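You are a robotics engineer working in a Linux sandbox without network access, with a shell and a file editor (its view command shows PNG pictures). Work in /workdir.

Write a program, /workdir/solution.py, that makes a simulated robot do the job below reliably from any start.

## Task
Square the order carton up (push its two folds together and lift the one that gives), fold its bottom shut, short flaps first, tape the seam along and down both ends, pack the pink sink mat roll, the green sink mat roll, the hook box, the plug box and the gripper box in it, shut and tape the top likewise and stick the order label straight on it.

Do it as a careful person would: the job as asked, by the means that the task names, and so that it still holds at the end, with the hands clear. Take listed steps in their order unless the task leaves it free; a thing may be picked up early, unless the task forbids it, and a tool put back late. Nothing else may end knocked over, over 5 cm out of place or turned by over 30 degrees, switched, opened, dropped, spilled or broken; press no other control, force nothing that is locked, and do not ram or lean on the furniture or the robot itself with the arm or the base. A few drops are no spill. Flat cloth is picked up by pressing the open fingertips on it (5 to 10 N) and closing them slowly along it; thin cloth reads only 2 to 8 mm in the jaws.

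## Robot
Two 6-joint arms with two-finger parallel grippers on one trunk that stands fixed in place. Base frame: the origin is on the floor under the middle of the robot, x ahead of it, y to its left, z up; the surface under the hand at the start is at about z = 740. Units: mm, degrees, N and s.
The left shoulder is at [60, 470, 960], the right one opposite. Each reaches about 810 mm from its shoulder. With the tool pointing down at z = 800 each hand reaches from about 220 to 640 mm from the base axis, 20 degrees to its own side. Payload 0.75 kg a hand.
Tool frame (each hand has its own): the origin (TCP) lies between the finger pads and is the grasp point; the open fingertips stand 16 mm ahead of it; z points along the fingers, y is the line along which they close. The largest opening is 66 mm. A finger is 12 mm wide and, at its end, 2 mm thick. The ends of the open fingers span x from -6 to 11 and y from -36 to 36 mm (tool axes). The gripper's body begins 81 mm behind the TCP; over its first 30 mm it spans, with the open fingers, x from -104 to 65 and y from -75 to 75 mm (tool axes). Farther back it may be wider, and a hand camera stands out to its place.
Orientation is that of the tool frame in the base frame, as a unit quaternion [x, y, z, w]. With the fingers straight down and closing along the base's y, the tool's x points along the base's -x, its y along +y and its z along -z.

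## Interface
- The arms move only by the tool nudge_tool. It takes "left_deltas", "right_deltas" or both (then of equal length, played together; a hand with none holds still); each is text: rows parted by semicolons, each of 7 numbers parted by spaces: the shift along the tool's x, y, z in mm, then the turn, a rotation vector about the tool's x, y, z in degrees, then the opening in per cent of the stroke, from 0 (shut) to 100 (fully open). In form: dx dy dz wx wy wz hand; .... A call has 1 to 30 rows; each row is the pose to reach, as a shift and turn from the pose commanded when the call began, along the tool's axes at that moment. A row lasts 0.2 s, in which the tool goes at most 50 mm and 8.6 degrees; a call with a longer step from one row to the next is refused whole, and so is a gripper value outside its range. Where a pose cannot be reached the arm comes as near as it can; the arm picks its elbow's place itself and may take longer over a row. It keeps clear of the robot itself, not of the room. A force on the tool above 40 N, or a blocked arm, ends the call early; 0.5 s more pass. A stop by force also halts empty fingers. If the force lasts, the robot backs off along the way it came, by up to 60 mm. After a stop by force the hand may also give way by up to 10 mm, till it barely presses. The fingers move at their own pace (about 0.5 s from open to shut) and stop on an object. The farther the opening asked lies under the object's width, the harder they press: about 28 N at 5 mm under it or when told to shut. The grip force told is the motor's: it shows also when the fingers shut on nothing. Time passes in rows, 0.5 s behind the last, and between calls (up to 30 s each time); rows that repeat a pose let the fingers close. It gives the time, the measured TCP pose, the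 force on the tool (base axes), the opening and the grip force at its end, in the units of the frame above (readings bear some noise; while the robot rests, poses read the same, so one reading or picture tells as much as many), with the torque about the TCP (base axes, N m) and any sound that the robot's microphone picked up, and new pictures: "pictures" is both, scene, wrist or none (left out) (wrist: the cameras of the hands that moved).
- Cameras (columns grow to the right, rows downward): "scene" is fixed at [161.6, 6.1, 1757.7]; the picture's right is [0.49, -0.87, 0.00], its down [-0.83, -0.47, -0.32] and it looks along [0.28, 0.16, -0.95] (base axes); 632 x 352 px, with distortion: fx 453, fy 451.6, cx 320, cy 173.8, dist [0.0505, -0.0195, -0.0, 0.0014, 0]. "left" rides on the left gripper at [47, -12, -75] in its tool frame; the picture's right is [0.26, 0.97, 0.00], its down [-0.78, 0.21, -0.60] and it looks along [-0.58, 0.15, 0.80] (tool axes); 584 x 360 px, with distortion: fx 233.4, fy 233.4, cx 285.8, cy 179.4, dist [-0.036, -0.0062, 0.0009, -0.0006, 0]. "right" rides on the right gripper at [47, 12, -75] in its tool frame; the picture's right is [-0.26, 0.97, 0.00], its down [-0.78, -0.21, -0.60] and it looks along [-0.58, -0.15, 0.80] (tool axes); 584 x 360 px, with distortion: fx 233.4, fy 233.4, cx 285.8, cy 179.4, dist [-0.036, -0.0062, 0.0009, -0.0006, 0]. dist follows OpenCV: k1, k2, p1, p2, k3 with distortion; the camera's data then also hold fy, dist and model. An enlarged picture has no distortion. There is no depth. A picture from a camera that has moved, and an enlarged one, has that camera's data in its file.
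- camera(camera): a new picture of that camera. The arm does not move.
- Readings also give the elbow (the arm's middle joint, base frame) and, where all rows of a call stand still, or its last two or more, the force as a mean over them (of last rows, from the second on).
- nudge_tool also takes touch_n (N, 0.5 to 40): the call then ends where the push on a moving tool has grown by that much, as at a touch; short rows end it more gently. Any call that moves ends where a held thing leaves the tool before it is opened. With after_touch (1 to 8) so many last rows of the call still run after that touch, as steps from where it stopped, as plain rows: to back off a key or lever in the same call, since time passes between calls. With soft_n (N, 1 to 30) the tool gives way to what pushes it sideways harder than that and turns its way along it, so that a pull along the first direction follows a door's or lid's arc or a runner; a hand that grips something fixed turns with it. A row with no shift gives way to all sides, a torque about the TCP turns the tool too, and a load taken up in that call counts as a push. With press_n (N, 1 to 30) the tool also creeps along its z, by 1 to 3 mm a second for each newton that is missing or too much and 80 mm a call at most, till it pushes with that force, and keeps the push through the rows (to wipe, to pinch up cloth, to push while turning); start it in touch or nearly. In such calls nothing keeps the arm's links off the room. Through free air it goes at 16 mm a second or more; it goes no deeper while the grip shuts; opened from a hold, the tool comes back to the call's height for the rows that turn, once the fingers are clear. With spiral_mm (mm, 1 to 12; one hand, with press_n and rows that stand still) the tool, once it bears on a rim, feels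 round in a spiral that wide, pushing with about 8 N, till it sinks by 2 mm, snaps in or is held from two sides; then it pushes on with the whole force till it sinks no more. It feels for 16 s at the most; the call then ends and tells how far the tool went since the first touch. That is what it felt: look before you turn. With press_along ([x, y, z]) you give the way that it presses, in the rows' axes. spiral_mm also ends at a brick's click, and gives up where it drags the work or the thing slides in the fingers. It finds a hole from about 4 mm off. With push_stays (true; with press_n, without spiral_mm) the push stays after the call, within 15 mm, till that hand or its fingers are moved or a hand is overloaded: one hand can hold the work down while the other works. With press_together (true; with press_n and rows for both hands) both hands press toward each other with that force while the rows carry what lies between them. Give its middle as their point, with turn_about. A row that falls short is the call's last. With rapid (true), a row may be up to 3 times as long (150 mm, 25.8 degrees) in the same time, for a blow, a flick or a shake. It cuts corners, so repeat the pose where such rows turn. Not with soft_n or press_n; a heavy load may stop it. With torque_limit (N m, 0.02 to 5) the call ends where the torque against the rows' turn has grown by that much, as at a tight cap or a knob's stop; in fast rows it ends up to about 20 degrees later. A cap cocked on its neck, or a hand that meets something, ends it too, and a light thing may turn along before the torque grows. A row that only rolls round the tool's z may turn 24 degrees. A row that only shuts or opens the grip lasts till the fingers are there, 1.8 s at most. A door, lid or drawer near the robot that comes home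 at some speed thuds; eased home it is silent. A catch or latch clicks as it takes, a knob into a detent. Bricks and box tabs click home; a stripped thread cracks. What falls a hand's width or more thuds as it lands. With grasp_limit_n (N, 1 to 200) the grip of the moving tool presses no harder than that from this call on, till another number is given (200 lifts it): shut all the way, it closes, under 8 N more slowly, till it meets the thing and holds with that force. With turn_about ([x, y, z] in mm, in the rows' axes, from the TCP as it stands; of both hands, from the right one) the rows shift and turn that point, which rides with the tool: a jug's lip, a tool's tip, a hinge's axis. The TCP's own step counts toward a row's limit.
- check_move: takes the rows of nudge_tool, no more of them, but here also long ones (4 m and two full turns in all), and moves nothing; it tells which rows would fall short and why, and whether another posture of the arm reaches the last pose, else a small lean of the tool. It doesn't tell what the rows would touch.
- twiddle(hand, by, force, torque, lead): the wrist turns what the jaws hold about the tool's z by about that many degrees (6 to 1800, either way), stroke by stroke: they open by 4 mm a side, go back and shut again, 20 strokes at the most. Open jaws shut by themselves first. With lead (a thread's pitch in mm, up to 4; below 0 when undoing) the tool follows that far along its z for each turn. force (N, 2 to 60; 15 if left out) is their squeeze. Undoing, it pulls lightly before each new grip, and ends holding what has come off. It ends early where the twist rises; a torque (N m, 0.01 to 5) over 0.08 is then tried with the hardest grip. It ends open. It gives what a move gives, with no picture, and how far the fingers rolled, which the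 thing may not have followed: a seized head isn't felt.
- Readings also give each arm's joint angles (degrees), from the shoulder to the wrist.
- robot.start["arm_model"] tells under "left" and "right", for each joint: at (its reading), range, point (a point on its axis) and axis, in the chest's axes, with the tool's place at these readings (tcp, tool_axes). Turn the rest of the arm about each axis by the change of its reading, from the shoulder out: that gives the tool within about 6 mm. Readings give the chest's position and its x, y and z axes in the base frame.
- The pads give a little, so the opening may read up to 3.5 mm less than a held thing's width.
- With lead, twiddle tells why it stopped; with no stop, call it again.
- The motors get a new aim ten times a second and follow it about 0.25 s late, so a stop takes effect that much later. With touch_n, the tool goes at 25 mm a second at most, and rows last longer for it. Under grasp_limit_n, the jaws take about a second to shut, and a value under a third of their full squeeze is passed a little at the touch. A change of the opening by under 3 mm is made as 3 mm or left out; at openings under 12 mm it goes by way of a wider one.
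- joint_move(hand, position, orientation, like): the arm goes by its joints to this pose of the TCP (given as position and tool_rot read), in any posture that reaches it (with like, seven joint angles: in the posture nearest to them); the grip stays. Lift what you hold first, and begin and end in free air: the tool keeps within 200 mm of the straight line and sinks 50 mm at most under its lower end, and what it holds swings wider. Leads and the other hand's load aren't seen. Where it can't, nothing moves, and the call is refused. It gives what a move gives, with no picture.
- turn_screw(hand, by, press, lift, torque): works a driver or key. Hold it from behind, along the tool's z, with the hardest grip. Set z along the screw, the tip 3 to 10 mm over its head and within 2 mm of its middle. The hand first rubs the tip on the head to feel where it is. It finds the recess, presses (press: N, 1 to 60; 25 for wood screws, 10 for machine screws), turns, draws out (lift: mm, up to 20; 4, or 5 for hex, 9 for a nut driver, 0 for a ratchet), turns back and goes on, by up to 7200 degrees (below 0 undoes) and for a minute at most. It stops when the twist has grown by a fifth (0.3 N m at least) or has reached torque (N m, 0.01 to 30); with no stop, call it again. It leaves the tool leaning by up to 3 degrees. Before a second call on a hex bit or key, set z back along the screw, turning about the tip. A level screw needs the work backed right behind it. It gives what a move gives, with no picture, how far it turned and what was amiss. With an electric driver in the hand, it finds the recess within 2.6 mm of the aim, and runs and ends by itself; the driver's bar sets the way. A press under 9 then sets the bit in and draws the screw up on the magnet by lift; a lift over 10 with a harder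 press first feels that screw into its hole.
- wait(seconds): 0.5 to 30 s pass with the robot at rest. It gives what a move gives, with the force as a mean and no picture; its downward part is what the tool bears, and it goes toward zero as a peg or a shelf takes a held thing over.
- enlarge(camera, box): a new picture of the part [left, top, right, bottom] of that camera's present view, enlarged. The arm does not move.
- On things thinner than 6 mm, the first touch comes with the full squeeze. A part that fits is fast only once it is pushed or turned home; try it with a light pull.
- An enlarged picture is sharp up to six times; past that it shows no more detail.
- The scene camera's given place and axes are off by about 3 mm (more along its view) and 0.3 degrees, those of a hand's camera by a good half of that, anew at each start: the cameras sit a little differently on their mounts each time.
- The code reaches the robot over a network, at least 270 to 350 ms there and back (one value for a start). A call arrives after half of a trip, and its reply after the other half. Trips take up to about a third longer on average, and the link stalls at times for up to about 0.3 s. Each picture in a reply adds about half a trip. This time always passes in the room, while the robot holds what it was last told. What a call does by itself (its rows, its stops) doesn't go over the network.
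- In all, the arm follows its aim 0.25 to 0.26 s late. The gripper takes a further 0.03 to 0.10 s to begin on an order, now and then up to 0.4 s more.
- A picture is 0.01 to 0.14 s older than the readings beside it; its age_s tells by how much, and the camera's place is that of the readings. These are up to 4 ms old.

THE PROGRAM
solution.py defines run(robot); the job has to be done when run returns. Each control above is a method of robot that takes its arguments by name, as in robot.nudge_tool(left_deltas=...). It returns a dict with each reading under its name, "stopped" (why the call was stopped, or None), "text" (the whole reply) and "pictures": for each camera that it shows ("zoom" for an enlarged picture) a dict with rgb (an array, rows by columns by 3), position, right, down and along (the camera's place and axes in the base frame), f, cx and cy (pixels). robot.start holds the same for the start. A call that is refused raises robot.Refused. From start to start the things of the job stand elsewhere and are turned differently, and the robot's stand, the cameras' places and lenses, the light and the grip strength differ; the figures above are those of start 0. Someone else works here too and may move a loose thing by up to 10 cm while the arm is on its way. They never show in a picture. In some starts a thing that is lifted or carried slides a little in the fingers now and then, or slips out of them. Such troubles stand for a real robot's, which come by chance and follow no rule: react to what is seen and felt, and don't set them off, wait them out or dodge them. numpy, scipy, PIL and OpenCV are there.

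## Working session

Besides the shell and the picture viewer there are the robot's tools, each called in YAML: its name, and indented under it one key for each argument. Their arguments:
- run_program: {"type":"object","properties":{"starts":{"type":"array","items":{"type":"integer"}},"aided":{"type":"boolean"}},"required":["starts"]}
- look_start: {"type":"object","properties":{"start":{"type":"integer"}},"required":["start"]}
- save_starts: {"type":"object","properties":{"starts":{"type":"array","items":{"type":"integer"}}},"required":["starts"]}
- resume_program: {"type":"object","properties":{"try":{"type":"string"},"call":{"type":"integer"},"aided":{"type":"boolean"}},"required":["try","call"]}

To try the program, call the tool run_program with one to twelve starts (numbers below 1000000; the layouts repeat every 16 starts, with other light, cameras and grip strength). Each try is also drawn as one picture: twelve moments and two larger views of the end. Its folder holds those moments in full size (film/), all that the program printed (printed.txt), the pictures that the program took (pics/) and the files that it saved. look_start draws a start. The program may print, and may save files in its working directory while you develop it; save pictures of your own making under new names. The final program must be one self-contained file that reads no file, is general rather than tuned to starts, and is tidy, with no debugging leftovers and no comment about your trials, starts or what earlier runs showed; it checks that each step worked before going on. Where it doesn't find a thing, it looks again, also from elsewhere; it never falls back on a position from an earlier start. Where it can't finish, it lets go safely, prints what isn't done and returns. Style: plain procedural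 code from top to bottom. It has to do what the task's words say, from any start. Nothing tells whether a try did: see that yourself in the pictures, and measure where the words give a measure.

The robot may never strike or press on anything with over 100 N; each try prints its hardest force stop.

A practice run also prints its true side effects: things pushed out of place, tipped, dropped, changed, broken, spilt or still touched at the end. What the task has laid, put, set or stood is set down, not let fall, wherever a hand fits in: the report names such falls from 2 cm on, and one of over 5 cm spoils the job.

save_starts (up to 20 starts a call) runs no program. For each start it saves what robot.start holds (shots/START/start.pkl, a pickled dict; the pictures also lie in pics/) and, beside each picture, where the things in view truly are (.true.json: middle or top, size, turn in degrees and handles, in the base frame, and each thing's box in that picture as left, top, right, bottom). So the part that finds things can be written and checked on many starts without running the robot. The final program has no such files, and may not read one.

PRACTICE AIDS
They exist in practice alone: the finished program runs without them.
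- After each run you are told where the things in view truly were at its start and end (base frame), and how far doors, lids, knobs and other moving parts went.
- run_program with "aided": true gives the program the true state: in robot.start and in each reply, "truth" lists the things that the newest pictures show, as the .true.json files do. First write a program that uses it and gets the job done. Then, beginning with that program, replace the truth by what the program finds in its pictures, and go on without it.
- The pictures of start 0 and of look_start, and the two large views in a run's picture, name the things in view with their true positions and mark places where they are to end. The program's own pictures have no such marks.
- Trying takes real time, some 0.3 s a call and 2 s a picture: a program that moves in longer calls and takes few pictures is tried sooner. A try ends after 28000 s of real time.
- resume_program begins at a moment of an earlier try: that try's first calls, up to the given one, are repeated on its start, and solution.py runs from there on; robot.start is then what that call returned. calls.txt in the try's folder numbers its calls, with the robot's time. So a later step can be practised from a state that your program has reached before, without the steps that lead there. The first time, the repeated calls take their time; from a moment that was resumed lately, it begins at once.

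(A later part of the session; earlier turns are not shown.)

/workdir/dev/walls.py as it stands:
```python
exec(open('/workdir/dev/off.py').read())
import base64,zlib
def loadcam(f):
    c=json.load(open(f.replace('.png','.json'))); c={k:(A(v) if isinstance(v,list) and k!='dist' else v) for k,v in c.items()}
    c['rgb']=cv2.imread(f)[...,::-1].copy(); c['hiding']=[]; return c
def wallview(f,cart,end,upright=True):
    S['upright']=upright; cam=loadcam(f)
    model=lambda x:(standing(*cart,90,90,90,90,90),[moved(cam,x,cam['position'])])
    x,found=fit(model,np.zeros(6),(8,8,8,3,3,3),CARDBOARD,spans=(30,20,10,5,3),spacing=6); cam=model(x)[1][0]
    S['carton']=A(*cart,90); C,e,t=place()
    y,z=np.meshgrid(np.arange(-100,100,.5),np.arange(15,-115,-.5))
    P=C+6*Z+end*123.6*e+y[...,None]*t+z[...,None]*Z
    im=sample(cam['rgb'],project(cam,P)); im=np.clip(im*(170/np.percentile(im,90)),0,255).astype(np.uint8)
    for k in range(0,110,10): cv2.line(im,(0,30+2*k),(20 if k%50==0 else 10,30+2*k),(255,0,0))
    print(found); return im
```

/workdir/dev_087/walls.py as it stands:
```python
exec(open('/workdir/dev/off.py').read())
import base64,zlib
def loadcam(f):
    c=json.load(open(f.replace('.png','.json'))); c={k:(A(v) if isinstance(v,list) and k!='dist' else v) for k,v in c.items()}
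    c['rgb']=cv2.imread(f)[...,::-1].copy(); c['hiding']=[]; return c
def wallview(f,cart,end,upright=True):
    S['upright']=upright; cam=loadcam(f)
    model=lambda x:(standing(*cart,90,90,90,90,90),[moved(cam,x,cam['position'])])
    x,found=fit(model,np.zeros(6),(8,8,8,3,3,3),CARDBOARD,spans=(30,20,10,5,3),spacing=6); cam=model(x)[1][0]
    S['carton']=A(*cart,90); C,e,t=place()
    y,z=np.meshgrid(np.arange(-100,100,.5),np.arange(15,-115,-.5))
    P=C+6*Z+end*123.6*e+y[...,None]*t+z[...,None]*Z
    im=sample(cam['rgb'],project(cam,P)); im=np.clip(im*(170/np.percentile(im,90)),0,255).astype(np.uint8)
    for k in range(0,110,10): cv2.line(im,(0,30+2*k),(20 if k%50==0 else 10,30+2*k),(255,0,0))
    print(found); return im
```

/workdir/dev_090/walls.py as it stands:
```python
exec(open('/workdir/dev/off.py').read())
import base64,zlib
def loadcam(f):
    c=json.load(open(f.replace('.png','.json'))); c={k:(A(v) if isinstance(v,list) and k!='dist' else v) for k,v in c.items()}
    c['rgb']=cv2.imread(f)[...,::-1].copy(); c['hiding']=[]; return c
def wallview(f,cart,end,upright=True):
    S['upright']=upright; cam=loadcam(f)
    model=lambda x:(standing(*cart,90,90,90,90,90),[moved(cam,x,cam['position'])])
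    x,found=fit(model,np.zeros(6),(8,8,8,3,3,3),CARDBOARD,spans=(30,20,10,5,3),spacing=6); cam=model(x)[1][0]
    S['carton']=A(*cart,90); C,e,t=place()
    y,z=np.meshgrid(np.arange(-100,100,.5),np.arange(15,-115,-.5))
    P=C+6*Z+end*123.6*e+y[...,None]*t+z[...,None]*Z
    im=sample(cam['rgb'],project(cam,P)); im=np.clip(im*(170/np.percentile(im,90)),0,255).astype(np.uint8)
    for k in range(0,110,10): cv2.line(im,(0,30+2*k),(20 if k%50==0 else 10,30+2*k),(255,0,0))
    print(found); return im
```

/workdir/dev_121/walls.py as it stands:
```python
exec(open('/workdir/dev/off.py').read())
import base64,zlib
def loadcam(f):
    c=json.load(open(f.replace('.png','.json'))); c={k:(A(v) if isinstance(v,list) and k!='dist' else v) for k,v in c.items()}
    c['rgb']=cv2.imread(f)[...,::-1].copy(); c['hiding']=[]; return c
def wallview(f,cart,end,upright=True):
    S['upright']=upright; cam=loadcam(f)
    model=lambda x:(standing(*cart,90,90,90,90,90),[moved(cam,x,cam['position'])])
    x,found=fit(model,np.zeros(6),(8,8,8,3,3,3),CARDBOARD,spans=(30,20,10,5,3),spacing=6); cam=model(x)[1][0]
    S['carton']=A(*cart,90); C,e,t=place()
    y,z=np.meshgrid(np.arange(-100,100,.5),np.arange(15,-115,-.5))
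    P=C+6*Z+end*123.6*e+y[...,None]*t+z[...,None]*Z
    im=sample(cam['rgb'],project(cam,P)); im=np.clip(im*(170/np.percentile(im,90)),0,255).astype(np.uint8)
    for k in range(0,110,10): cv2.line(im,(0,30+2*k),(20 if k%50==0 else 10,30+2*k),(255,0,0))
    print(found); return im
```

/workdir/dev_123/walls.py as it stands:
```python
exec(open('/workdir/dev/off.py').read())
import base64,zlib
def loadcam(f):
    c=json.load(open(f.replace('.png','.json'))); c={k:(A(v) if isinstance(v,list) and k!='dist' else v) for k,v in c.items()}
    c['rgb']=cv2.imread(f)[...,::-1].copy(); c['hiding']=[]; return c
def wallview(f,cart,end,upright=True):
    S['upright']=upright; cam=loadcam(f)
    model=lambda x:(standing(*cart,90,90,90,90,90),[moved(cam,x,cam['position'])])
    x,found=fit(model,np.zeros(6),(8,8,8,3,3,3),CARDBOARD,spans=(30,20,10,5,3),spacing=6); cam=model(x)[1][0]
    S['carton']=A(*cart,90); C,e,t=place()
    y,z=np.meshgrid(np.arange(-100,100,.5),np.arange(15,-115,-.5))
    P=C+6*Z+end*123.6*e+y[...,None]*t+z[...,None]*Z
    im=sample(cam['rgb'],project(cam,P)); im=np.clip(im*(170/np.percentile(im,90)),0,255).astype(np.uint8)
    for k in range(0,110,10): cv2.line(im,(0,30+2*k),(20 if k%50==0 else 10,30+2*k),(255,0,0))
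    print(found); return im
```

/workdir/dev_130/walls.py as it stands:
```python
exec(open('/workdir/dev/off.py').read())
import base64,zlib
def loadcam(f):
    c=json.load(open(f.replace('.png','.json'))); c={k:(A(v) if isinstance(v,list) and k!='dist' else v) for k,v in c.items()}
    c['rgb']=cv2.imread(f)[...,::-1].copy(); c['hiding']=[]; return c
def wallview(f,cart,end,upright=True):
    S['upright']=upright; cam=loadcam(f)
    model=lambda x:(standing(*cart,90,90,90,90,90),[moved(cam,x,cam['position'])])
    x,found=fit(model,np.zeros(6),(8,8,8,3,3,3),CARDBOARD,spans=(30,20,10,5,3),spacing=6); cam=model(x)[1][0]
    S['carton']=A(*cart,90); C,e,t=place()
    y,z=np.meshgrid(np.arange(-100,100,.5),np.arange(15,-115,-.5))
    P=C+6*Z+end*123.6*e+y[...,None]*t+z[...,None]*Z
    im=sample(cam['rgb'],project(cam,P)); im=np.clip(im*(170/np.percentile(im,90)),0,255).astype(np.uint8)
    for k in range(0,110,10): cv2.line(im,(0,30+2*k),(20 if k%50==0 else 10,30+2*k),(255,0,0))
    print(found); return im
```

run_program:
  starts: [164,165,166,167,168,169,170,171,172,173,174,175]

```text
start 164: the program ran to its end; ended at 1721 s after 952 calls; force stops 0; side effects: none; picture: runs/130_start164/film.png
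truly, at the start (base frame, mm): sink mat roll middle [410.0, 310.0, 760.0], turned 0.0 degrees; order carton inside top [395.0, 120.0, 828.0], turned -90.0 degrees; sink mat roll middle [446.0, 405.0, 760.0], turned 162.0 degrees; hook box middle [345.0, -230.0, 757.0], turned 0.0 degrees; plug box middle [460.0, -238.0, 757.0], turned 88.0 degrees; gripper box middle [547.0, -227.0, 755.0], turned -175.0 degrees; order label middle [620.0, 330.0, 815.0], turned -90.0 degrees; order carton back bottom flap middle [346.0, -50.0, 752.0], turned to 0.0 degrees (shut 90.0, open 0.0); order carton left bottom flap middle [350.0, 155.0, 749.0], turned to 0.0 degrees (shut 90.0, open 0.0); order carton back wall middle [440.0, -50.0, 752.0], turned to 178.0 degrees (shut 90.0, open 0.0); order carton left wall middle [440.0, 155.0, 749.0], turned to 2.0 degrees (shut 90.0, open 0.0); order carton front bottom flap middle [346.0, 120.0, 742.0], turned to 0.0 degrees (shut 90.0, open 0.0); order carton left top flap middle [530.0, 155.0, 749.0], turned to 0.0 degrees (shut 90.0, open 0.0); order carton back top flap middle [534.0, -50.0, 752.0], turned to 0.0 degrees (shut 90.0, open 0.0); order carton front top flap middle [534.0, 120.0, 742.0], turned to 0.0 degrees (shut 90.0, open 0.0); stock tape roll middle [430.0, 530.0, 764.0], turned -90.0 degrees
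truly, at the end (base frame, mm): order carton middle [405.0, 75.0, 792.0], turned 1.0 degrees; order label middle [410.0, 32.0, 845.0], turned -89.0 degrees; door lever middle [139.0, 672.0, 1021.0], turned to -0.0 degrees (shut 0.0, open 40.0); stock tape roll middle [430.0, 530.0, 764.0], turned -90.0 degrees; red tape gun middle [455.0, -356.0, 769.0], turned 2.0 degrees
truly, parts that move: order carton back bottom flap turns from 90 (shut) to 0 (open) degrees: 0 at the start, -108.1 to 90.3 on the way, 90 at the end; order carton left bottom flap turns from 90 (shut) to 0 (open) degrees: 0 at the start, 0 to 126.8 on the way, 89.7 at the end; order carton back wall turns from 90 (shut) to 0 (open) degrees: 178 at the start, 45 to 178 on the way, 89.7 at the end; order carton left wall turns from 90 (shut) to 0 (open) degrees: 2 at the start, 2 to 135 on the way, 90.3 at the end; order carton front bottom flap turns from 90 (shut) to 0 (open) degrees: 0 at the start, -106.3 to 90.3 on the way, 90 at the end; order carton left top flap turns from 90 (shut) to 0 (open) degrees: 0 at the start, 0 to 125.9 on the way, 90 at the end; order carton back top flap turns from 90 (shut) to 0 (open) degrees: 0 at the start, -105.8 to 90.3 on the way, 90.2 at the end; order carton front top flap turns from 90 (shut) to 0 (open) degrees: 0 at the start, -109.4 to 90.3 on the way, 90.2 at the end
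Done: find the carton.
Done: square the carton up.
Done: stand it bottom up.
Done: shut and tape the bottom.
Done: turn the carton over.
Done: pack the goods.
Done: shut and tape the top.
Done: stick the label on.

start 165: the program ran to its end; ended at 1856 s after 1063 calls; force stops 0; side effects: none; picture: runs/130_start165/film.png
truly, at the start (base frame, mm): sink mat roll middle [510.0, 293.0, 760.0], turned -5.0 degrees; order carton inside top [356.0, 105.0, 828.0], turned -85.0 degrees; sink mat roll middle [503.0, 373.0, 760.0], turned 5.0 degrees; hook box middle [347.0, -226.0, 757.0], turned 8.0 degrees; plug box middle [450.0, -229.0, 757.0], turned 22.0 degrees; gripper box middle [541.0, -266.0, 755.0], turned 25.0 degrees; order label middle [687.0, 328.0, 815.0], turned -90.0 degrees; order carton back bottom flap middle [321.0, -68.0, 752.0], turned to 0.0 degrees (shut 90.0, open 0.0); order carton back wall middle [415.0, -60.0, 752.0], turned to 178.0 degrees (shut 90.0, open 0.0); order carton left wall middle [398.0, 144.0, 749.0], turned to 2.0 degrees (shut 90.0, open 0.0); order carton left bottom flap middle [308.0, 136.0, 749.0], turned to 0.0 degrees (shut 90.0, open 0.0); order carton left top flap middle [487.0, 151.0, 749.0], turned to 0.0 degrees (shut 90.0, open 0.0); order carton back top flap middle [508.0, -53.0, 752.0], turned to 0.0 degrees (shut 90.0, open 0.0); order carton front bottom flap middle [307.0, 101.0, 742.0], turned to 0.0 degrees (shut 90.0, open 0.0); order carton front top flap middle [494.0, 117.0, 742.0], turned to 0.0 degrees (shut 90.0, open 0.0); stock tape roll middle [430.0, 530.0, 764.0], turned -90.0 degrees
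truly, at the end (base frame, mm): order carton middle [405.0, 72.0, 792.0], turned 0.0 degrees; order label middle [409.0, 27.0, 845.0], turned -90.0 degrees; door lever middle [139.0, 672.0, 1021.0], turned to -0.0 degrees (shut 0.0, open 40.0); stock tape roll middle [430.0, 530.0, 764.0], turned -90.0 degrees; red tape gun middle [480.0, -386.0, 769.0], turned 2.0 degrees
truly, parts that move: order carton back bottom flap turns from 90 (shut) to 0 (open) degrees: 0 at the start, -107.4 to 90.3 on the way, 90 at the end; order carton back wall turns from 90 (shut) to 0 (open) degrees: 178 at the start, 45 to 178 on the way, 90.6 at the end; order carton left wall turns from 90 (shut) to 0 (open) degrees: 2 at the start, 2 to 135 on the way, 89.4 at the end; order carton left bottom flap turns from 90 (shut) to 0 (open) degrees: 0 at the start, 0 to 125.4 on the way, 89.7 at the end; order carton left top flap turns from 90 (shut) to 0 (open) degrees: 0 at the start, 0 to 124.8 on the way, 90 at the end; order carton back top flap turns from 90 (shut) to 0 (open) degrees: 0 at the start, -104.2 to 90.3 on the way, 90.1 at the end; order carton front bottom flap turns from 90 (shut) to 0 (open) degrees: 0 at the start, -105.3 to 90.3 on the way, 90 at the end; order carton front top flap turns from 90 (shut) to 0 (open) degrees: 0 at the start, -107.4 to 90.3 on the way, 90.2 at the end
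Done: find the carton.
Done: square the carton up.
Done: stand it bottom up.
Done: shut and tape the bottom.
Done: turn the carton over.
Done: pack the goods.
Done: shut and tape the top.
Done: stick the label on.

start 166: the program ran to its end; ended at 1743 s after 954 calls; force stops 0; side effects: none; picture: runs/130_start166/film.png
truly, at the start (base frame, mm): sink mat roll middle [372.0, 313.0, 760.0], turned -173.0 degrees; order carton inside top [395.0, 120.0, 828.0], turned -90.0 degrees; sink mat roll middle [410.0, 385.0, 760.0], turned 0.0 degrees; hook box middle [345.0, -230.0, 757.0], turned 0.0 degrees; plug box middle [440.0, -230.0, 757.0], turned 0.0 degrees; gripper box middle [530.0, -230.0, 755.0], turned 0.0 degrees; order label middle [620.0, 330.0, 815.0], turned -90.0 degrees; order carton back bottom flap middle [346.0, -50.0, 752.0], turned to 0.0 degrees (shut 90.0, open 0.0); order carton left bottom flap middle [350.0, 155.0, 749.0], turned to 0.0 degrees (shut 90.0, open 0.0); order carton back wall middle [440.0, -50.0, 752.0], turned to 178.0 degrees (shut 90.0, open 0.0); order carton left wall middle [440.0, 155.0, 749.0], turned to 2.0 degrees (shut 90.0, open 0.0); order carton front bottom flap middle [346.0, 120.0, 742.0], turned to 0.0 degrees (shut 90.0, open 0.0); order carton back top flap middle [534.0, -50.0, 752.0], turned to 0.0 degrees (shut 90.0, open 0.0); order carton left top flap middle [530.0, 155.0, 749.0], turned to 0.0 degrees (shut 90.0, open 0.0); order carton front top flap middle [534.0, 120.0, 742.0], turned to 0.0 degrees (shut 90.0, open 0.0); red tape gun middle [458.0, -358.0, 769.0], turned 5.0 degrees
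truly, at the end (base frame, mm): order carton middle [401.0, 80.0, 792.0], turned 1.0 degrees; order label middle [406.0, 32.0, 845.0], turned -89.0 degrees; door lever middle [139.0, 672.0, 1021.0], turned to -0.0 degrees (shut 0.0, open 40.0); stock tape roll middle [430.0, 530.0, 764.0], turned -90.0 degrees; red tape gun middle [460.0, -361.0, 769.0], turned 3.0 degrees
truly, parts that move: order carton back bottom flap turns from 90 (shut) to 0 (open) degrees: 0 at the start, -106.4 to 90.3 on the way, 90 at the end; order carton left bottom flap turns from 90 (shut) to 0 (open) degrees: 0 at the start, 0 to 124.9 on the way, 89.7 at the end; order carton back wall turns from 90 (shut) to 0 (open) degrees: 178 at the start, 45 to 178 on the way, 90.1 at the end; order carton left wall turns from 90 (shut) to 0 (open) degrees: 2 at the start, 2 to 135 on the way, 89.9 at the end; order carton front bottom flap turns from 90 (shut) to 0 (open) degrees: 0 at the start, -105.6 to 90.3 on the way, 90 at the end; order carton back top flap turns from 90 (shut) to 0 (open) degrees: 0 at the start, -106.4 to 90.3 on the way, 90.2 at the end; order carton left top flap turns from 90 (shut) to 0 (open) degrees: 0 at the start, 0 to 126 on the way, 90 at the end; order carton front top flap turns from 90 (shut) to 0 (open) degrees: 0 at the start, -104.9 to 90.3 on the way, 90.3 at the end
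Done: find the carton.
Done: square the carton up.
Done: stand it bottom up.
Done: shut and tape the bottom.
Done: turn the carton over.
Done: pack the goods.
Done: shut and tape the top.
Done: stick the label on.

start 167: the program ran to its end; ended at 1796 s after 970 calls; force stops 0; side effects: none; picture: runs/130_start167/film.png
truly, at the start (base frame, mm): sink mat roll middle [410.0, 310.0, 760.0], turned 0.0 degrees; order carton inside top [395.0, 120.0, 828.0], turned -90.0 degrees; sink mat roll middle [363.0, 403.0, 760.0], turned -174.0 degrees; hook box middle [345.0, -230.0, 757.0], turned 0.0 degrees; plug box middle [440.0, -230.0, 757.0], turned 0.0 degrees; gripper box middle [530.0, -230.0, 755.0], turned 0.0 degrees; order label middle [620.0, 330.0, 815.0], turned -90.0 degrees; order carton left bottom flap middle [350.0, 155.0, 749.0], turned to 0.0 degrees (shut 90.0, open 0.0); order carton back bottom flap middle [346.0, -50.0, 752.0], turned to 0.0 degrees (shut 90.0, open 0.0); order carton left wall middle [440.0, 155.0, 749.0], turned to 2.0 degrees (shut 90.0, open 0.0); order carton front bottom flap middle [346.0, 120.0, 742.0], turned to 0.0 degrees (shut 90.0, open 0.0); order carton back wall middle [440.0, -50.0, 752.0], turned to 178.0 degrees (shut 90.0, open 0.0); order carton left top flap middle [530.0, 155.0, 749.0], turned to 0.0 degrees (shut 90.0, open 0.0); order carton front top flap middle [534.0, 120.0, 742.0], turned to 0.0 degrees (shut 90.0, open 0.0); order carton back top flap middle [534.0, -50.0, 752.0], turned to 0.0 degrees (shut 90.0, open 0.0); label feeder middle [646.0, 330.0, 777.0], turned -90.0 degrees
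truly, at the end (base frame, mm): order carton middle [402.0, 73.0, 792.0], turned 0.0 degrees; order label middle [405.0, 24.0, 845.0], turned -91.0 degrees; door lever middle [139.0, 672.0, 1021.0], turned to -0.0 degrees (shut 0.0, open 40.0); stock tape roll middle [430.0, 530.0, 764.0], turned -90.0 degrees; red tape gun middle [458.0, -344.0, 769.0], turned 4.0 degrees
truly, parts that move: order carton left bottom flap turns from 90 (shut) to 0 (open) degrees: 0 at the start, 0 to 126.9 on the way, 89.7 at the end; order carton back bottom flap turns from 90 (shut) to 0 (open) degrees: 0 at the start, -108.4 to 90.3 on the way, 90 at the end; order carton left wall turns from 90 (shut) to 0 (open) degrees: 2 at the start, 2 to 135 on the way, 89 at the end; order carton front bottom flap turns from 90 (shut) to 0 (open) degrees: 0 at the start, -105.2 to 90.3 on the way, 90 at the end; order carton back wall turns from 90 (shut) to 0 (open) degrees: 178 at the start, 45 to 178 on the way, 91 at the end; order carton left top flap turns from 90 (shut) to 0 (open) degrees: 0 at the start, 0 to 125.6 on the way, 90 at the end; order carton front top flap turns from 90 (shut) to 0 (open) degrees: 0 at the start, -108.8 to 90.3 on the way, 90.3 at the end; order carton back top flap turns from 90 (shut) to 0 (open) degrees: 0 at the start, -105.1 to 90.3 on the way, 90.2 at the end
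Done: find the carton.
Done: square the carton up.
Done: stand it bottom up.
Done: shut and tape the bottom.
Done: turn the carton over.
Done: pack the goods.
Done: shut and tape the top.
Done: stick the label on.

start 168: the program ran to its end; ended at 1848 s after 968 calls; force stops 0; side effects: none; picture: runs/130_start168/film.png
truly, at the start (base frame, mm): sink mat roll middle [447.0, 309.0, 760.0], turned 1.0 degrees; order carton inside top [395.0, 120.0, 828.0], turned -90.0 degrees; sink mat roll middle [457.0, 407.0, 760.0], turned 16.0 degrees; hook box middle [345.0, -230.0, 757.0], turned 0.0 degrees; plug box middle [440.0, -230.0, 757.0], turned 0.0 degrees; gripper box middle [530.0, -230.0, 755.0], turned 0.0 degrees; order label middle [620.0, 330.0, 815.0], turned -90.0 degrees; order carton back bottom flap middle [346.0, -50.0, 752.0], turned to 0.0 degrees (shut 90.0, open 0.0); order carton back wall middle [440.0, -50.0, 752.0], turned to 178.0 degrees (shut 90.0, open 0.0); order carton back top flap middle [534.0, -50.0, 752.0], turned to 0.0 degrees (shut 90.0, open 0.0); order carton left bottom flap middle [350.0, 155.0, 749.0], turned to 0.0 degrees (shut 90.0, open 0.0); order carton front bottom flap middle [346.0, 120.0, 742.0], turned to 0.0 degrees (shut 90.0, open 0.0); order carton left wall middle [440.0, 155.0, 749.0], turned to 2.0 degrees (shut 90.0, open 0.0); order carton left top flap middle [530.0, 155.0, 749.0], turned to 0.0 degrees (shut 90.0, open 0.0); order carton front top flap middle [534.0, 120.0, 742.0], turned to 0.0 degrees (shut 90.0, open 0.0); stock tape roll middle [430.0, 530.0, 764.0], turned -90.0 degrees
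truly, at the end (base frame, mm): order carton middle [401.0, 86.0, 792.0], turned 2.0 degrees; order label middle [404.0, 42.0, 845.0], turned -88.0 degrees; door lever middle [139.0, 672.0, 1021.0], turned to -0.0 degrees (shut 0.0, open 40.0); stock tape roll middle [430.0, 530.0, 764.0], turned -90.0 degrees; red tape gun middle [450.0, -350.0, 769.0], turned 4.0 degrees
truly, parts that move: order carton back bottom flap turns from 90 (shut) to 0 (open) degrees: 0 at the start, -106.1 to 90.3 on the way, 90 at the end; order carton back wall turns from 90 (shut) to 0 (open) degrees: 178 at the start, 45 to 178 on the way, 90.3 at the end; order carton back top flap turns from 90 (shut) to 0 (open) degrees: 0 at the start, -105.3 to 90.3 on the way, 90.2 at the end; order carton left bottom flap turns from 90 (shut) to 0 (open) degrees: 0 at the start, 0 to 122.5 on the way, 89.7 at the end; order carton front bottom flap turns from 90 (shut) to 0 (open) degrees: 0 at the start, -106.7 to 90.3 on the way, 90 at the end; order carton left wall turns from 90 (shut) to 0 (open) degrees: 2 at the start, 2 to 135 on the way, 89.7 at the end; order carton left top flap turns from 90 (shut) to 0 (open) degrees: 0 at the start, 0 to 123 on the way, 90 at the end; order carton front top flap turns from 90 (shut) to 0 (open) degrees: 0 at the start, -107.3 to 90.3 on the way, 90.2 at the end
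Done: find the carton.
Done: square the carton up.
Done: stand it bottom up.
Done: shut and tape the bottom.
Done: turn the carton over.
Done: pack the goods.
Done: shut and tape the top.
Done: stick the label on.

start 169: the program ran to its end; ended at 1778 s after 974 calls; force stops 0; side effects: none; picture: runs/130_start169/film.png
truly, at the start (base frame, mm): order carton middle [440.0, 120.0, 742.0], turned -90.0 degrees; sink mat roll middle [410.0, 310.0, 760.0], turned 0.0 degrees; order carton inside top [395.0, 120.0, 828.0], turned -90.0 degrees; sink mat roll middle [410.0, 385.0, 760.0], turned 0.0 degrees; hook box middle [323.0, -220.0, 757.0], turned -175.0 degrees; plug box middle [440.0, -230.0, 757.0], turned 0.0 degrees; gripper box middle [530.0, -230.0, 755.0], turned 0.0 degrees; order label middle [620.0, 330.0, 815.0], turned -90.0 degrees; order carton left wall middle [440.0, 155.0, 749.0], turned to 2.0 degrees (shut 90.0, open 0.0); order carton left bottom flap middle [350.0, 155.0, 749.0], turned to 0.0 degrees (shut 90.0, open 0.0); order carton left top flap middle [530.0, 155.0, 749.0], turned to 0.0 degrees (shut 90.0, open 0.0); label feeder middle [646.0, 330.0, 777.0], turned -90.0 degrees; order carton back bottom flap middle [346.0, -50.0, 752.0], turned to 0.0 degrees (shut 90.0, open 0.0); stock tape roll middle [430.0, 530.0, 764.0], turned -90.0 degrees; order carton front bottom flap middle [346.0, 120.0, 742.0], turned to 0.0 degrees (shut 90.0, open 0.0); order carton front top flap middle [534.0, 120.0, 742.0], turned to 0.0 degrees (shut 90.0, open 0.0)
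truly, at the end (base frame, mm): order carton middle [410.0, 75.0, 792.0], turned 0.0 degrees; order label middle [410.0, 29.0, 845.0], turned -90.0 degrees; door lever middle [139.0, 672.0, 1021.0], turned to -0.0 degrees (shut 0.0, open 40.0); stock tape roll middle [430.0, 530.0, 764.0], turned -90.0 degrees; red tape gun middle [459.0, -350.0, 769.0], turned 3.0 degrees
truly, parts that move: order carton left wall turns from 90 (shut) to 0 (open) degrees: 2 at the start, 2 to 135 on the way, 89.1 at the end; order carton left bottom flap turns from 90 (shut) to 0 (open) degrees: 0 at the start, 0 to 125.7 on the way, 89.7 at the end; order carton left top flap turns from 90 (shut) to 0 (open) degrees: 0 at the start, 0 to 125.5 on the way, 90 at the end; order carton back bottom flap turns from 90 (shut) to 0 (open) degrees: 0 at the start, -108.4 to 90.3 on the way, 90 at the end; order carton front bottom flap turns from 90 (shut) to 0 (open) degrees: 0 at the start, -101.7 to 90.3 on the way, 90 at the end; order carton front top flap turns from 90 (shut) to 0 (open) degrees: 0 at the start, -106.9 to 90.3 on the way, 90.2 at the end; door lever turns from 0 (shut) to 40 (open) degrees: -0 at the start, -0 to -0 on the way, -0 at the end; order carton back wall turns from 90 (shut) to 0 (open) degrees: 178 at the start, 45 to 178 on the way, 90.9 at the end
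Done: find the carton.
Done: square the carton up.
Done: stand it bottom up.
Done: shut and tape the bottom.
Done: turn the carton over.
Done: pack the goods.
Done: shut and tape the top.
Done: stick the label on.

start 170: the program ran to its end; ended at 2130 s after 1204 calls; force stops 0; side effects: none; picture: runs/130_start170/film.png
truly, at the start (base frame, mm): sink mat roll middle [448.0, 290.0, 760.0], turned -10.0 degrees; order carton inside top [393.0, 97.0, 828.0], turned -95.0 degrees; sink mat roll middle [461.0, 385.0, 760.0], turned 14.0 degrees; hook box middle [349.0, -243.0, 757.0], turned -4.0 degrees; plug box middle [450.0, -241.0, 757.0], turned -7.0 degrees; gripper box middle [528.0, -228.0, 755.0], turned 0.0 degrees; order label middle [642.0, 360.0, 815.0], turned -96.0 degrees; order carton back bottom flap middle [330.0, -69.0, 752.0], turned to 0.0 degrees (shut 90.0, open 0.0); order carton back wall middle [424.0, -76.0, 752.0], turned to 178.0 degrees (shut 90.0, open 0.0); order carton left bottom flap middle [350.0, 135.0, 749.0], turned to 0.0 degrees (shut 90.0, open 0.0); order carton left wall middle [440.0, 128.0, 749.0], turned to 2.0 degrees (shut 90.0, open 0.0); order carton front bottom flap middle [344.0, 100.0, 742.0], turned to 0.0 degrees (shut 90.0, open 0.0); order carton back top flap middle [517.0, -84.0, 752.0], turned to 0.0 degrees (shut 90.0, open 0.0); order carton left top flap middle [530.0, 121.0, 749.0], turned to 0.0 degrees (shut 90.0, open 0.0); order carton front top flap middle [531.0, 86.0, 742.0], turned to 0.0 degrees (shut 90.0, open 0.0); stock tape roll middle [430.0, 530.0, 764.0], turned -90.0 degrees
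truly, at the end (base frame, mm): order carton middle [399.0, 81.0, 792.0], turned 1.0 degrees; order label middle [403.0, 32.0, 845.0], turned -89.0 degrees; door lever middle [139.0, 672.0, 1021.0], turned to -0.0 degrees (shut 0.0, open 40.0); stock tape roll middle [430.0, 530.0, 764.0], turned -90.0 degrees
truly, parts that move: order carton back bottom flap turns from 90 (shut) to 0 (open) degrees: 0 at the start, -106.7 to 90.3 on the way, 90 at the end; order carton back wall turns from 90 (shut) to 0 (open) degrees: 178 at the start, 45 to 178 on the way, 90.9 at the end; order carton left bottom flap turns from 90 (shut) to 0 (open) degrees: 0 at the start, 0 to 123.9 on the way, 89.7 at the end; order carton left wall turns from 90 (shut) to 0 (open) degrees: 2 at the start, 2 to 135 on the way, 89.1 at the end; order carton front bottom flap turns from 90 (shut) to 0 (open) degrees: 0 at the start, -105.8 to 90.3 on the way, 90 at the end; order carton back top flap turns from 90 (shut) to 0 (open) degrees: 0 at the start, -104.8 to 90.3 on the way, 90.2 at the end; order carton left top flap turns from 90 (shut) to 0 (open) degrees: 0 at the start, 0 to 124.3 on the way, 89.9 at the end; order carton front top flap turns from 90 (shut) to 0 (open) degrees: 0 at the start, -106.8 to 90.3 on the way, 90.2 at the end
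Done: find the carton.
Done: square the carton up.
Done: stand it bottom up.
Done: shut and tape the bottom.
Done: turn the carton over.
Done: pack the goods.
Done: shut and tape the top.
Done: stick the label on.

start 171: the program ran to its end; ended at 1772 s after 989 calls; force stops 0; side effects: none; picture: runs/130_start171/film.png
truly, at the start (base frame, mm): order carton middle [456.0, 121.0, 742.0], turned -99.0 degrees; sink mat roll middle [519.0, 307.0, 760.0], turned -176.0 degrees; order carton inside top [412.0, 128.0, 828.0], turned -99.0 degrees; sink mat roll middle [452.0, 393.0, 760.0], turned -2.0 degrees; hook box middle [375.0, -235.0, 757.0], turned -18.0 degrees; plug box middle [500.0, -243.0, 757.0], turned 11.0 degrees; gripper box middle [581.0, -220.0, 755.0], turned -1.0 degrees; order label middle [717.0, 344.0, 815.0], turned -72.0 degrees; order carton back bottom flap middle [337.0, -33.0, 752.0], turned to 0.0 degrees (shut 90.0, open 0.0); order carton back wall middle [430.0, -47.0, 752.0], turned to 178.0 degrees (shut 90.0, open 0.0); stock tape roll middle [480.0, 530.0, 764.0], turned -90.0 degrees; order carton back top flap middle [522.0, -62.0, 752.0], turned to 0.0 degrees (shut 90.0, open 0.0); order carton front bottom flap middle [363.0, 135.0, 742.0], turned to 0.0 degrees (shut 90.0, open 0.0); order carton left wall middle [462.0, 155.0, 749.0], turned to 2.0 degrees (shut 90.0, open 0.0); order carton left bottom flap middle [373.0, 169.0, 749.0], turned to 0.0 degrees (shut 90.0, open 0.0); order carton left top flap middle [550.0, 141.0, 749.0], turned to 0.0 degrees (shut 90.0, open 0.0)
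truly, at the end (base frame, mm): order carton middle [399.0, 77.0, 792.0], turned 2.0 degrees; order label middle [406.0, 31.0, 845.0], turned -88.0 degrees; door lever middle [189.0, 672.0, 1021.0], turned to -0.0 degrees (shut 0.0, open 40.0); door middle [-100.0, 672.0, 999.0], turned to 0.0 degrees (shut 0.0, open 100.0); stock tape roll middle [480.0, 530.0, 764.0], turned -90.0 degrees
truly, parts that move: order carton back bottom flap turns from 90 (shut) to 0 (open) degrees: 0 at the start, -107.9 to 90.3 on the way, 90 at the end; order carton back wall turns from 90 (shut) to 0 (open) degrees: 178 at the start, 45 to 178 on the way, 90.2 at the end; order carton back top flap turns from 90 (shut) to 0 (open) degrees: 0 at the start, -105.4 to 90.3 on the way, 90.2 at the end; order carton front bottom flap turns from 90 (shut) to 0 (open) degrees: 0 at the start, -108.4 to 90.3 on the way, 90 at the end; order carton left wall turns from 90 (shut) to 0 (open) degrees: 2 at the start, 2 to 135 on the way, 89.8 at the end; order carton left bottom flap turns from 90 (shut) to 0 (open) degrees: 0 at the start, 0 to 125.2 on the way, 89.7 at the end; order carton left top flap turns from 90 (shut) to 0 (open) degrees: 0 at the start, 0 to 125.7 on the way, 90 at the end; door lever turns from 0 (shut) to 40 (open) degrees: -0 at the start, -0 to -0 on the way, -0 at the end
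Done: find the carton.
Done: square the carton up.
Done: stand it bottom up.
Done: shut and tape the bottom.
Done: turn the carton over.
Done: pack the goods.
Done: shut and tape the top.
Done: stick the label on.

start 172: the program ran to its end; ended at 1989 s after 1102 calls; force stops 0; side effects: none; picture: runs/130_start172/film.png
truly, at the start (base frame, mm): sink mat roll middle [410.0, 310.0, 760.0], turned 0.0 degrees; order carton inside top [395.0, 120.0, 828.0], turned -90.0 degrees; sink mat roll middle [410.0, 385.0, 760.0], turned 0.0 degrees; hook box middle [345.0, -230.0, 757.0], turned 0.0 degrees; plug box middle [440.0, -230.0, 757.0], turned 0.0 degrees; gripper box middle [530.0, -230.0, 755.0], turned 0.0 degrees; order label middle [620.0, 330.0, 815.0], turned -90.0 degrees; order carton left bottom flap middle [350.0, 155.0, 749.0], turned to 0.0 degrees (shut 90.0, open 0.0); order carton left wall middle [440.0, 155.0, 749.0], turned to 2.0 degrees (shut 90.0, open 0.0); order carton back bottom flap middle [346.0, -50.0, 752.0], turned to 0.0 degrees (shut 90.0, open 0.0); order carton front bottom flap middle [346.0, 120.0, 742.0], turned to 0.0 degrees (shut 90.0, open 0.0); order carton back wall middle [440.0, -50.0, 752.0], turned to 178.0 degrees (shut 90.0, open 0.0); order carton left top flap middle [530.0, 155.0, 749.0], turned to 0.0 degrees (shut 90.0, open 0.0); order carton front top flap middle [534.0, 120.0, 742.0], turned to 0.0 degrees (shut 90.0, open 0.0); order carton back top flap middle [534.0, -50.0, 752.0], turned to 0.0 degrees (shut 90.0, open 0.0); label feeder middle [646.0, 330.0, 777.0], turned -90.0 degrees
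truly, at the end (base frame, mm): order carton middle [406.0, 88.0, 792.0], turned 0.0 degrees; order label middle [413.0, 45.0, 845.0], turned -90.0 degrees; door lever middle [139.0, 672.0, 1021.0], turned to -0.0 degrees (shut 0.0, open 40.0); stock tape roll middle [430.0, 530.0, 764.0], turned -90.0 degrees; red tape gun middle [443.0, -344.0, 769.0], turned 2.0 degrees
truly, parts that move: order carton left bottom flap turns from 90 (shut) to 0 (open) degrees: 0 at the start, 0 to 126.4 on the way, 89.7 at the end; order carton left wall turns from 90 (shut) to 0 (open) degrees: 2 at the start, 2 to 135 on the way, 89.6 at the end; order carton back bottom flap turns from 90 (shut) to 0 (open) degrees: 0 at the start, -106.8 to 90.3 on the way, 90 at the end; order carton front bottom flap turns from 90 (shut) to 0 (open) degrees: 0 at the start, -106.9 to 90.3 on the way, 90 at the end; order carton back wall turns from 90 (shut) to 0 (open) degrees: 178 at the start, 45 to 178 on the way, 90.4 at the end; order carton left top flap turns from 90 (shut) to 0 (open) degrees: 0 at the start, 0 to 123.7 on the way, 90 at the end; order carton front top flap turns from 90 (shut) to 0 (open) degrees: 0 at the start, -106.5 to 90.3 on the way, 90.3 at the end; order carton back top flap turns from 90 (shut) to 0 (open) degrees: 0 at the start, -107.4 to 90.3 on the way, 90.2 at the end
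Done: find the carton.
Done: square the carton up.
Done: stand it bottom up.
Done: shut and tape the bottom.
Done: turn the carton over.
Done: pack the goods.
Done: shut and tape the top.
Done: stick the label on.

start 173: the program ran to its end; ended at 1762 s after 954 calls; force stops 0; side effects: none; picture: runs/130_start173/film.png
truly, at the start (base frame, mm): order carton middle [440.0, 120.0, 742.0], turned -90.0 degrees; sink mat roll middle [410.0, 310.0, 760.0], turned 0.0 degrees; order carton inside top [395.0, 120.0, 828.0], turned -90.0 degrees; sink mat roll middle [410.0, 385.0, 760.0], turned 0.0 degrees; hook box middle [345.0, -230.0, 757.0], turned 0.0 degrees; plug box middle [440.0, -230.0, 757.0], turned 0.0 degrees; gripper box middle [530.0, -230.0, 755.0], turned 0.0 degrees; order label middle [620.0, 330.0, 815.0], turned -90.0 degrees; order carton back bottom flap middle [346.0, -50.0, 752.0], turned to 0.0 degrees (shut 90.0, open 0.0); order carton left bottom flap middle [350.0, 155.0, 749.0], turned to 0.0 degrees (shut 90.0, open 0.0); order carton back wall middle [440.0, -50.0, 752.0], turned to 178.0 degrees (shut 90.0, open 0.0); order carton left wall middle [440.0, 155.0, 749.0], turned to 2.0 degrees (shut 90.0, open 0.0); order carton front bottom flap middle [346.0, 120.0, 742.0], turned to 0.0 degrees (shut 90.0, open 0.0); order carton back top flap middle [534.0, -50.0, 752.0], turned to 0.0 degrees (shut 90.0, open 0.0); order carton left top flap middle [530.0, 155.0, 749.0], turned to 0.0 degrees (shut 90.0, open 0.0); stock tape roll middle [430.0, 530.0, 764.0], turned -90.0 degrees
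truly, at the end (base frame, mm): order carton middle [398.0, 77.0, 792.0], turned 1.0 degrees; order label middle [403.0, 33.0, 845.0], turned -88.0 degrees; stock tape roll middle [430.0, 530.0, 764.0], turned -90.0 degrees; red tape gun middle [455.0, -352.0, 769.0], turned 5.0 degrees
truly, parts that move: order carton back bottom flap turns from 90 (shut) to 0 (open) degrees: 0 at the start, -109.1 to 90.3 on the way, 90 at the end; order carton left bottom flap turns from 90 (shut) to 0 (open) degrees: 0 at the start, 0 to 125.3 on the way, 89.7 at the end; order carton back wall turns from 90 (shut) to 0 (open) degrees: 178 at the start, 45 to 178 on the way, 90.6 at the end; order carton left wall turns from 90 (shut) to 0 (open) degrees: 2 at the start, 2 to 135 on the way, 89.4 at the end; order carton front bottom flap turns from 90 (shut) to 0 (open) degrees: 0 at the start, -103.5 to 90.3 on the way, 90 at the end; order carton back top flap turns from 90 (shut) to 0 (open) degrees: 0 at the start, -106.6 to 90.3 on the way, 90.2 at the end; order carton left top flap turns from 90 (shut) to 0 (open) degrees: 0 at the start, 0 to 125.9 on the way, 90 at the end; door lever turns from 0 (shut) to 40 (open) degrees: -0 at the start, -0 to -0 on the way, -0 at the end
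Done: find the carton.
Done: square the carton up.
Done: stand it bottom up.
Done: shut and tape the bottom.
Done: turn the carton over.
Done: pack the goods.
Done: shut and tape the top.
Done: stick the label on.

start 174: the program ran to its end; ended at 1873 s after 985 calls; force stops 0; side effects: none; picture: runs/130_start174/film.png
truly, at the start (base frame, mm): sink mat roll middle [410.0, 310.0, 760.0], turned 0.0 degrees; order carton inside top [395.0, 120.0, 828.0], turned -90.0 degrees; sink mat roll middle [410.0, 385.0, 760.0], turned 0.0 degrees; hook box middle [345.0, -230.0, 757.0], turned 0.0 degrees; plug box middle [440.0, -230.0, 757.0], turned 0.0 degrees; gripper box middle [530.0, -230.0, 755.0], turned 0.0 degrees; order label middle [620.0, 330.0, 815.0], turned -90.0 degrees; order carton back bottom flap middle [346.0, -50.0, 752.0], turned to 0.0 degrees (shut 90.0, open 0.0); order carton left wall middle [440.0, 155.0, 749.0], turned to 2.0 degrees (shut 90.0, open 0.0); order carton back wall middle [440.0, -50.0, 752.0], turned to 178.0 degrees (shut 90.0, open 0.0); order carton left bottom flap middle [350.0, 155.0, 749.0], turned to 0.0 degrees (shut 90.0, open 0.0); order carton left top flap middle [530.0, 155.0, 749.0], turned to 0.0 degrees (shut 90.0, open 0.0); order carton front bottom flap middle [346.0, 120.0, 742.0], turned to 0.0 degrees (shut 90.0, open 0.0); order carton front top flap middle [534.0, 120.0, 742.0], turned to 0.0 degrees (shut 90.0, open 0.0); order carton back top flap middle [534.0, -50.0, 752.0], turned to 0.0 degrees (shut 90.0, open 0.0); label feeder middle [646.0, 330.0, 777.0], turned -90.0 degrees
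truly, at the end (base frame, mm): order carton middle [401.0, 79.0, 792.0], turned 1.0 degrees; order label middle [408.0, 37.0, 845.0], turned -88.0 degrees; door lever middle [139.0, 672.0, 1021.0], turned to -0.0 degrees (shut 0.0, open 40.0); stock tape roll middle [430.0, 530.0, 764.0], turned -90.0 degrees; red tape gun middle [457.0, -352.0, 769.0], turned 3.0 degrees
truly, parts that move: order carton back bottom flap turns from 90 (shut) to 0 (open) degrees: 0 at the start, -108.9 to 90.3 on the way, 90 at the end; order carton left wall turns from 90 (shut) to 0 (open) degrees: 2 at the start, 2 to 135 on the way, 89.7 at the end; order carton back wall turns from 90 (shut) to 0 (open) degrees: 178 at the start, 45 to 178 on the way, 90.3 at the end; order carton left bottom flap turns from 90 (shut) to 0 (open) degrees: 0 at the start, 0 to 125.9 on the way, 89.7 at the end; order carton left top flap turns from 90 (shut) to 0 (open) degrees: 0 at the start, 0 to 125.8 on the way, 90 at the end; order carton front bottom flap turns from 90 (shut) to 0 (open) degrees: 0 at the start, -105.3 to 90.3 on the way, 90 at the end; order carton front top flap turns from 90 (shut) to 0 (open) degrees: 0 at the start, -107.8 to 90.3 on the way, 90.3 at the end; order carton back top flap turns from 90 (shut) to 0 (open) degrees: 0 at the start, -106.1 to 90.3 on the way, 90.1 at the end
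Done: find the carton.
Done: square the carton up.
Done: stand it bottom up.
Done: shut and tape the bottom.
Done: turn the carton over.
Done: pack the goods.
Done: shut and tape the top.
Done: stick the label on.

start 175: the program ran to its end; ended at 1821 s after 1025 calls; force stops 0; side effects: none; picture: runs/130_start175/film.png
truly, at the start (base frame, mm): sink mat roll middle [410.0, 310.0, 760.0], turned 0.0 degrees; order carton inside top [395.0, 120.0, 828.0], turned -90.0 degrees; sink mat roll middle [410.0, 385.0, 760.0], turned 0.0 degrees; hook box middle [345.0, -230.0, 757.0], turned 0.0 degrees; plug box middle [440.0, -230.0, 757.0], turned 0.0 degrees; gripper box middle [530.0, -230.0, 755.0], turned 0.0 degrees; order label middle [620.0, 330.0, 815.0], turned -90.0 degrees; order carton left bottom flap middle [350.0, 155.0, 749.0], turned to 0.0 degrees (shut 90.0, open 0.0); order carton left wall middle [440.0, 155.0, 749.0], turned to 2.0 degrees (shut 90.0, open 0.0); order carton front bottom flap middle [346.0, 120.0, 742.0], turned to 0.0 degrees (shut 90.0, open 0.0); order carton left top flap middle [530.0, 155.0, 749.0], turned to 0.0 degrees (shut 90.0, open 0.0); order carton back bottom flap middle [346.0, -50.0, 752.0], turned to 0.0 degrees (shut 90.0, open 0.0); order carton front top flap middle [534.0, 120.0, 742.0], turned to 0.0 degrees (shut 90.0, open 0.0); order carton back wall middle [440.0, -50.0, 752.0], turned to 178.0 degrees (shut 90.0, open 0.0); stock tape roll middle [430.0, 530.0, 764.0], turned -90.0 degrees; label feeder middle [646.0, 330.0, 777.0], turned -90.0 degrees
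truly, at the end (base frame, mm): order carton middle [398.0, 78.0, 792.0], turned 3.0 degrees; order label middle [403.0, 33.0, 845.0], turned -87.0 degrees; stock tape roll middle [430.0, 530.0, 764.0], turned -90.0 degrees; red tape gun middle [460.0, -355.0, 769.0], turned 3.0 degrees
truly, parts that move: order carton left bottom flap turns from 90 (shut) to 0 (open) degrees: 0 at the start, 0 to 124.8 on the way, 89.7 at the end; order carton left wall turns from 90 (shut) to 0 (open) degrees: 2 at the start, 2 to 135 on the way, 89.8 at the end; order carton front bottom flap turns from 90 (shut) to 0 (open) degrees: 0 at the start, -104.9 to 90.3 on the way, 90 at the end; order carton left top flap turns from 90 (shut) to 0 (open) degrees: 0 at the start, 0 to 124 on the way, 90 at the end; order carton back bottom flap turns from 90 (shut) to 0 (open) degrees: 0 at the start, -107.2 to 90.3 on the way, 90 at the end; order carton front top flap turns from 90 (shut) to 0 (open) degrees: 0 at the start, -107.6 to 90.3 on the way, 90.2 at the end; order carton back wall turns from 90 (shut) to 0 (open) degrees: 178 at the start, 45 to 178 on the way, 90.2 at the end; order carton back top flap turns from 90 (shut) to 0 (open) degrees: 0 at the start, -105.8 to 90.3 on the way, 90.1 at the end
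Done: find the carton.
Done: square the carton up.
Done: stand it bottom up.
Done: shut and tape the bottom.
Done: turn the carton over.
Done: pack the goods.
Done: shut and tape the top.
Done: stick the label on.
```

```bash
cd /workdir && python3 /tmp/ends.py 130 164 165 166 167 168 169 170 171 172 173 174 175 && python3 /tmp/walls.py 130 164 165 166 167 168 169 170 171 172 173 174 175 && cmp solution.py final_130.py && echo same; for k in $(seq 164 175); do echo -n "$k: "; awk '{print $4}' runs/130_start$k/calls.txt | sort | uniq -c | tr -s ' \n' ' '; echo; done
```

```text
164 4
165 4
166 4
167 4
168 4
169 4
170 5
171 4
172 5
173 4
174 4
175 4
same
164:  112 camera 91 enlarge 744 nudge_tool 5 wait 
165:  141 camera 101 enlarge 816 nudge_tool 5 wait 
166:  118 camera 90 enlarge 741 nudge_tool 5 wait 
167:  121 camera 92 enlarge 752 nudge_tool 5 wait 
168:  121 camera 92 enlarge 750 nudge_tool 5 wait 
169:  119 camera 92 enlarge 758 nudge_tool 5 wait 
170:  165 camera 117 enlarge 917 nudge_tool 5 wait 
171:  123 camera 95 enlarge 766 nudge_tool 5 wait 
172:  139 camera 106 enlarge 852 nudge_tool 5 wait 
173:  112 camera 89 enlarge 748 nudge_tool 5 wait 
174:  119 camera 93 enlarge 767 nudge_tool 6 wait 
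175:  137 camera 98 enlarge 785 nudge_tool 5 wait 
```

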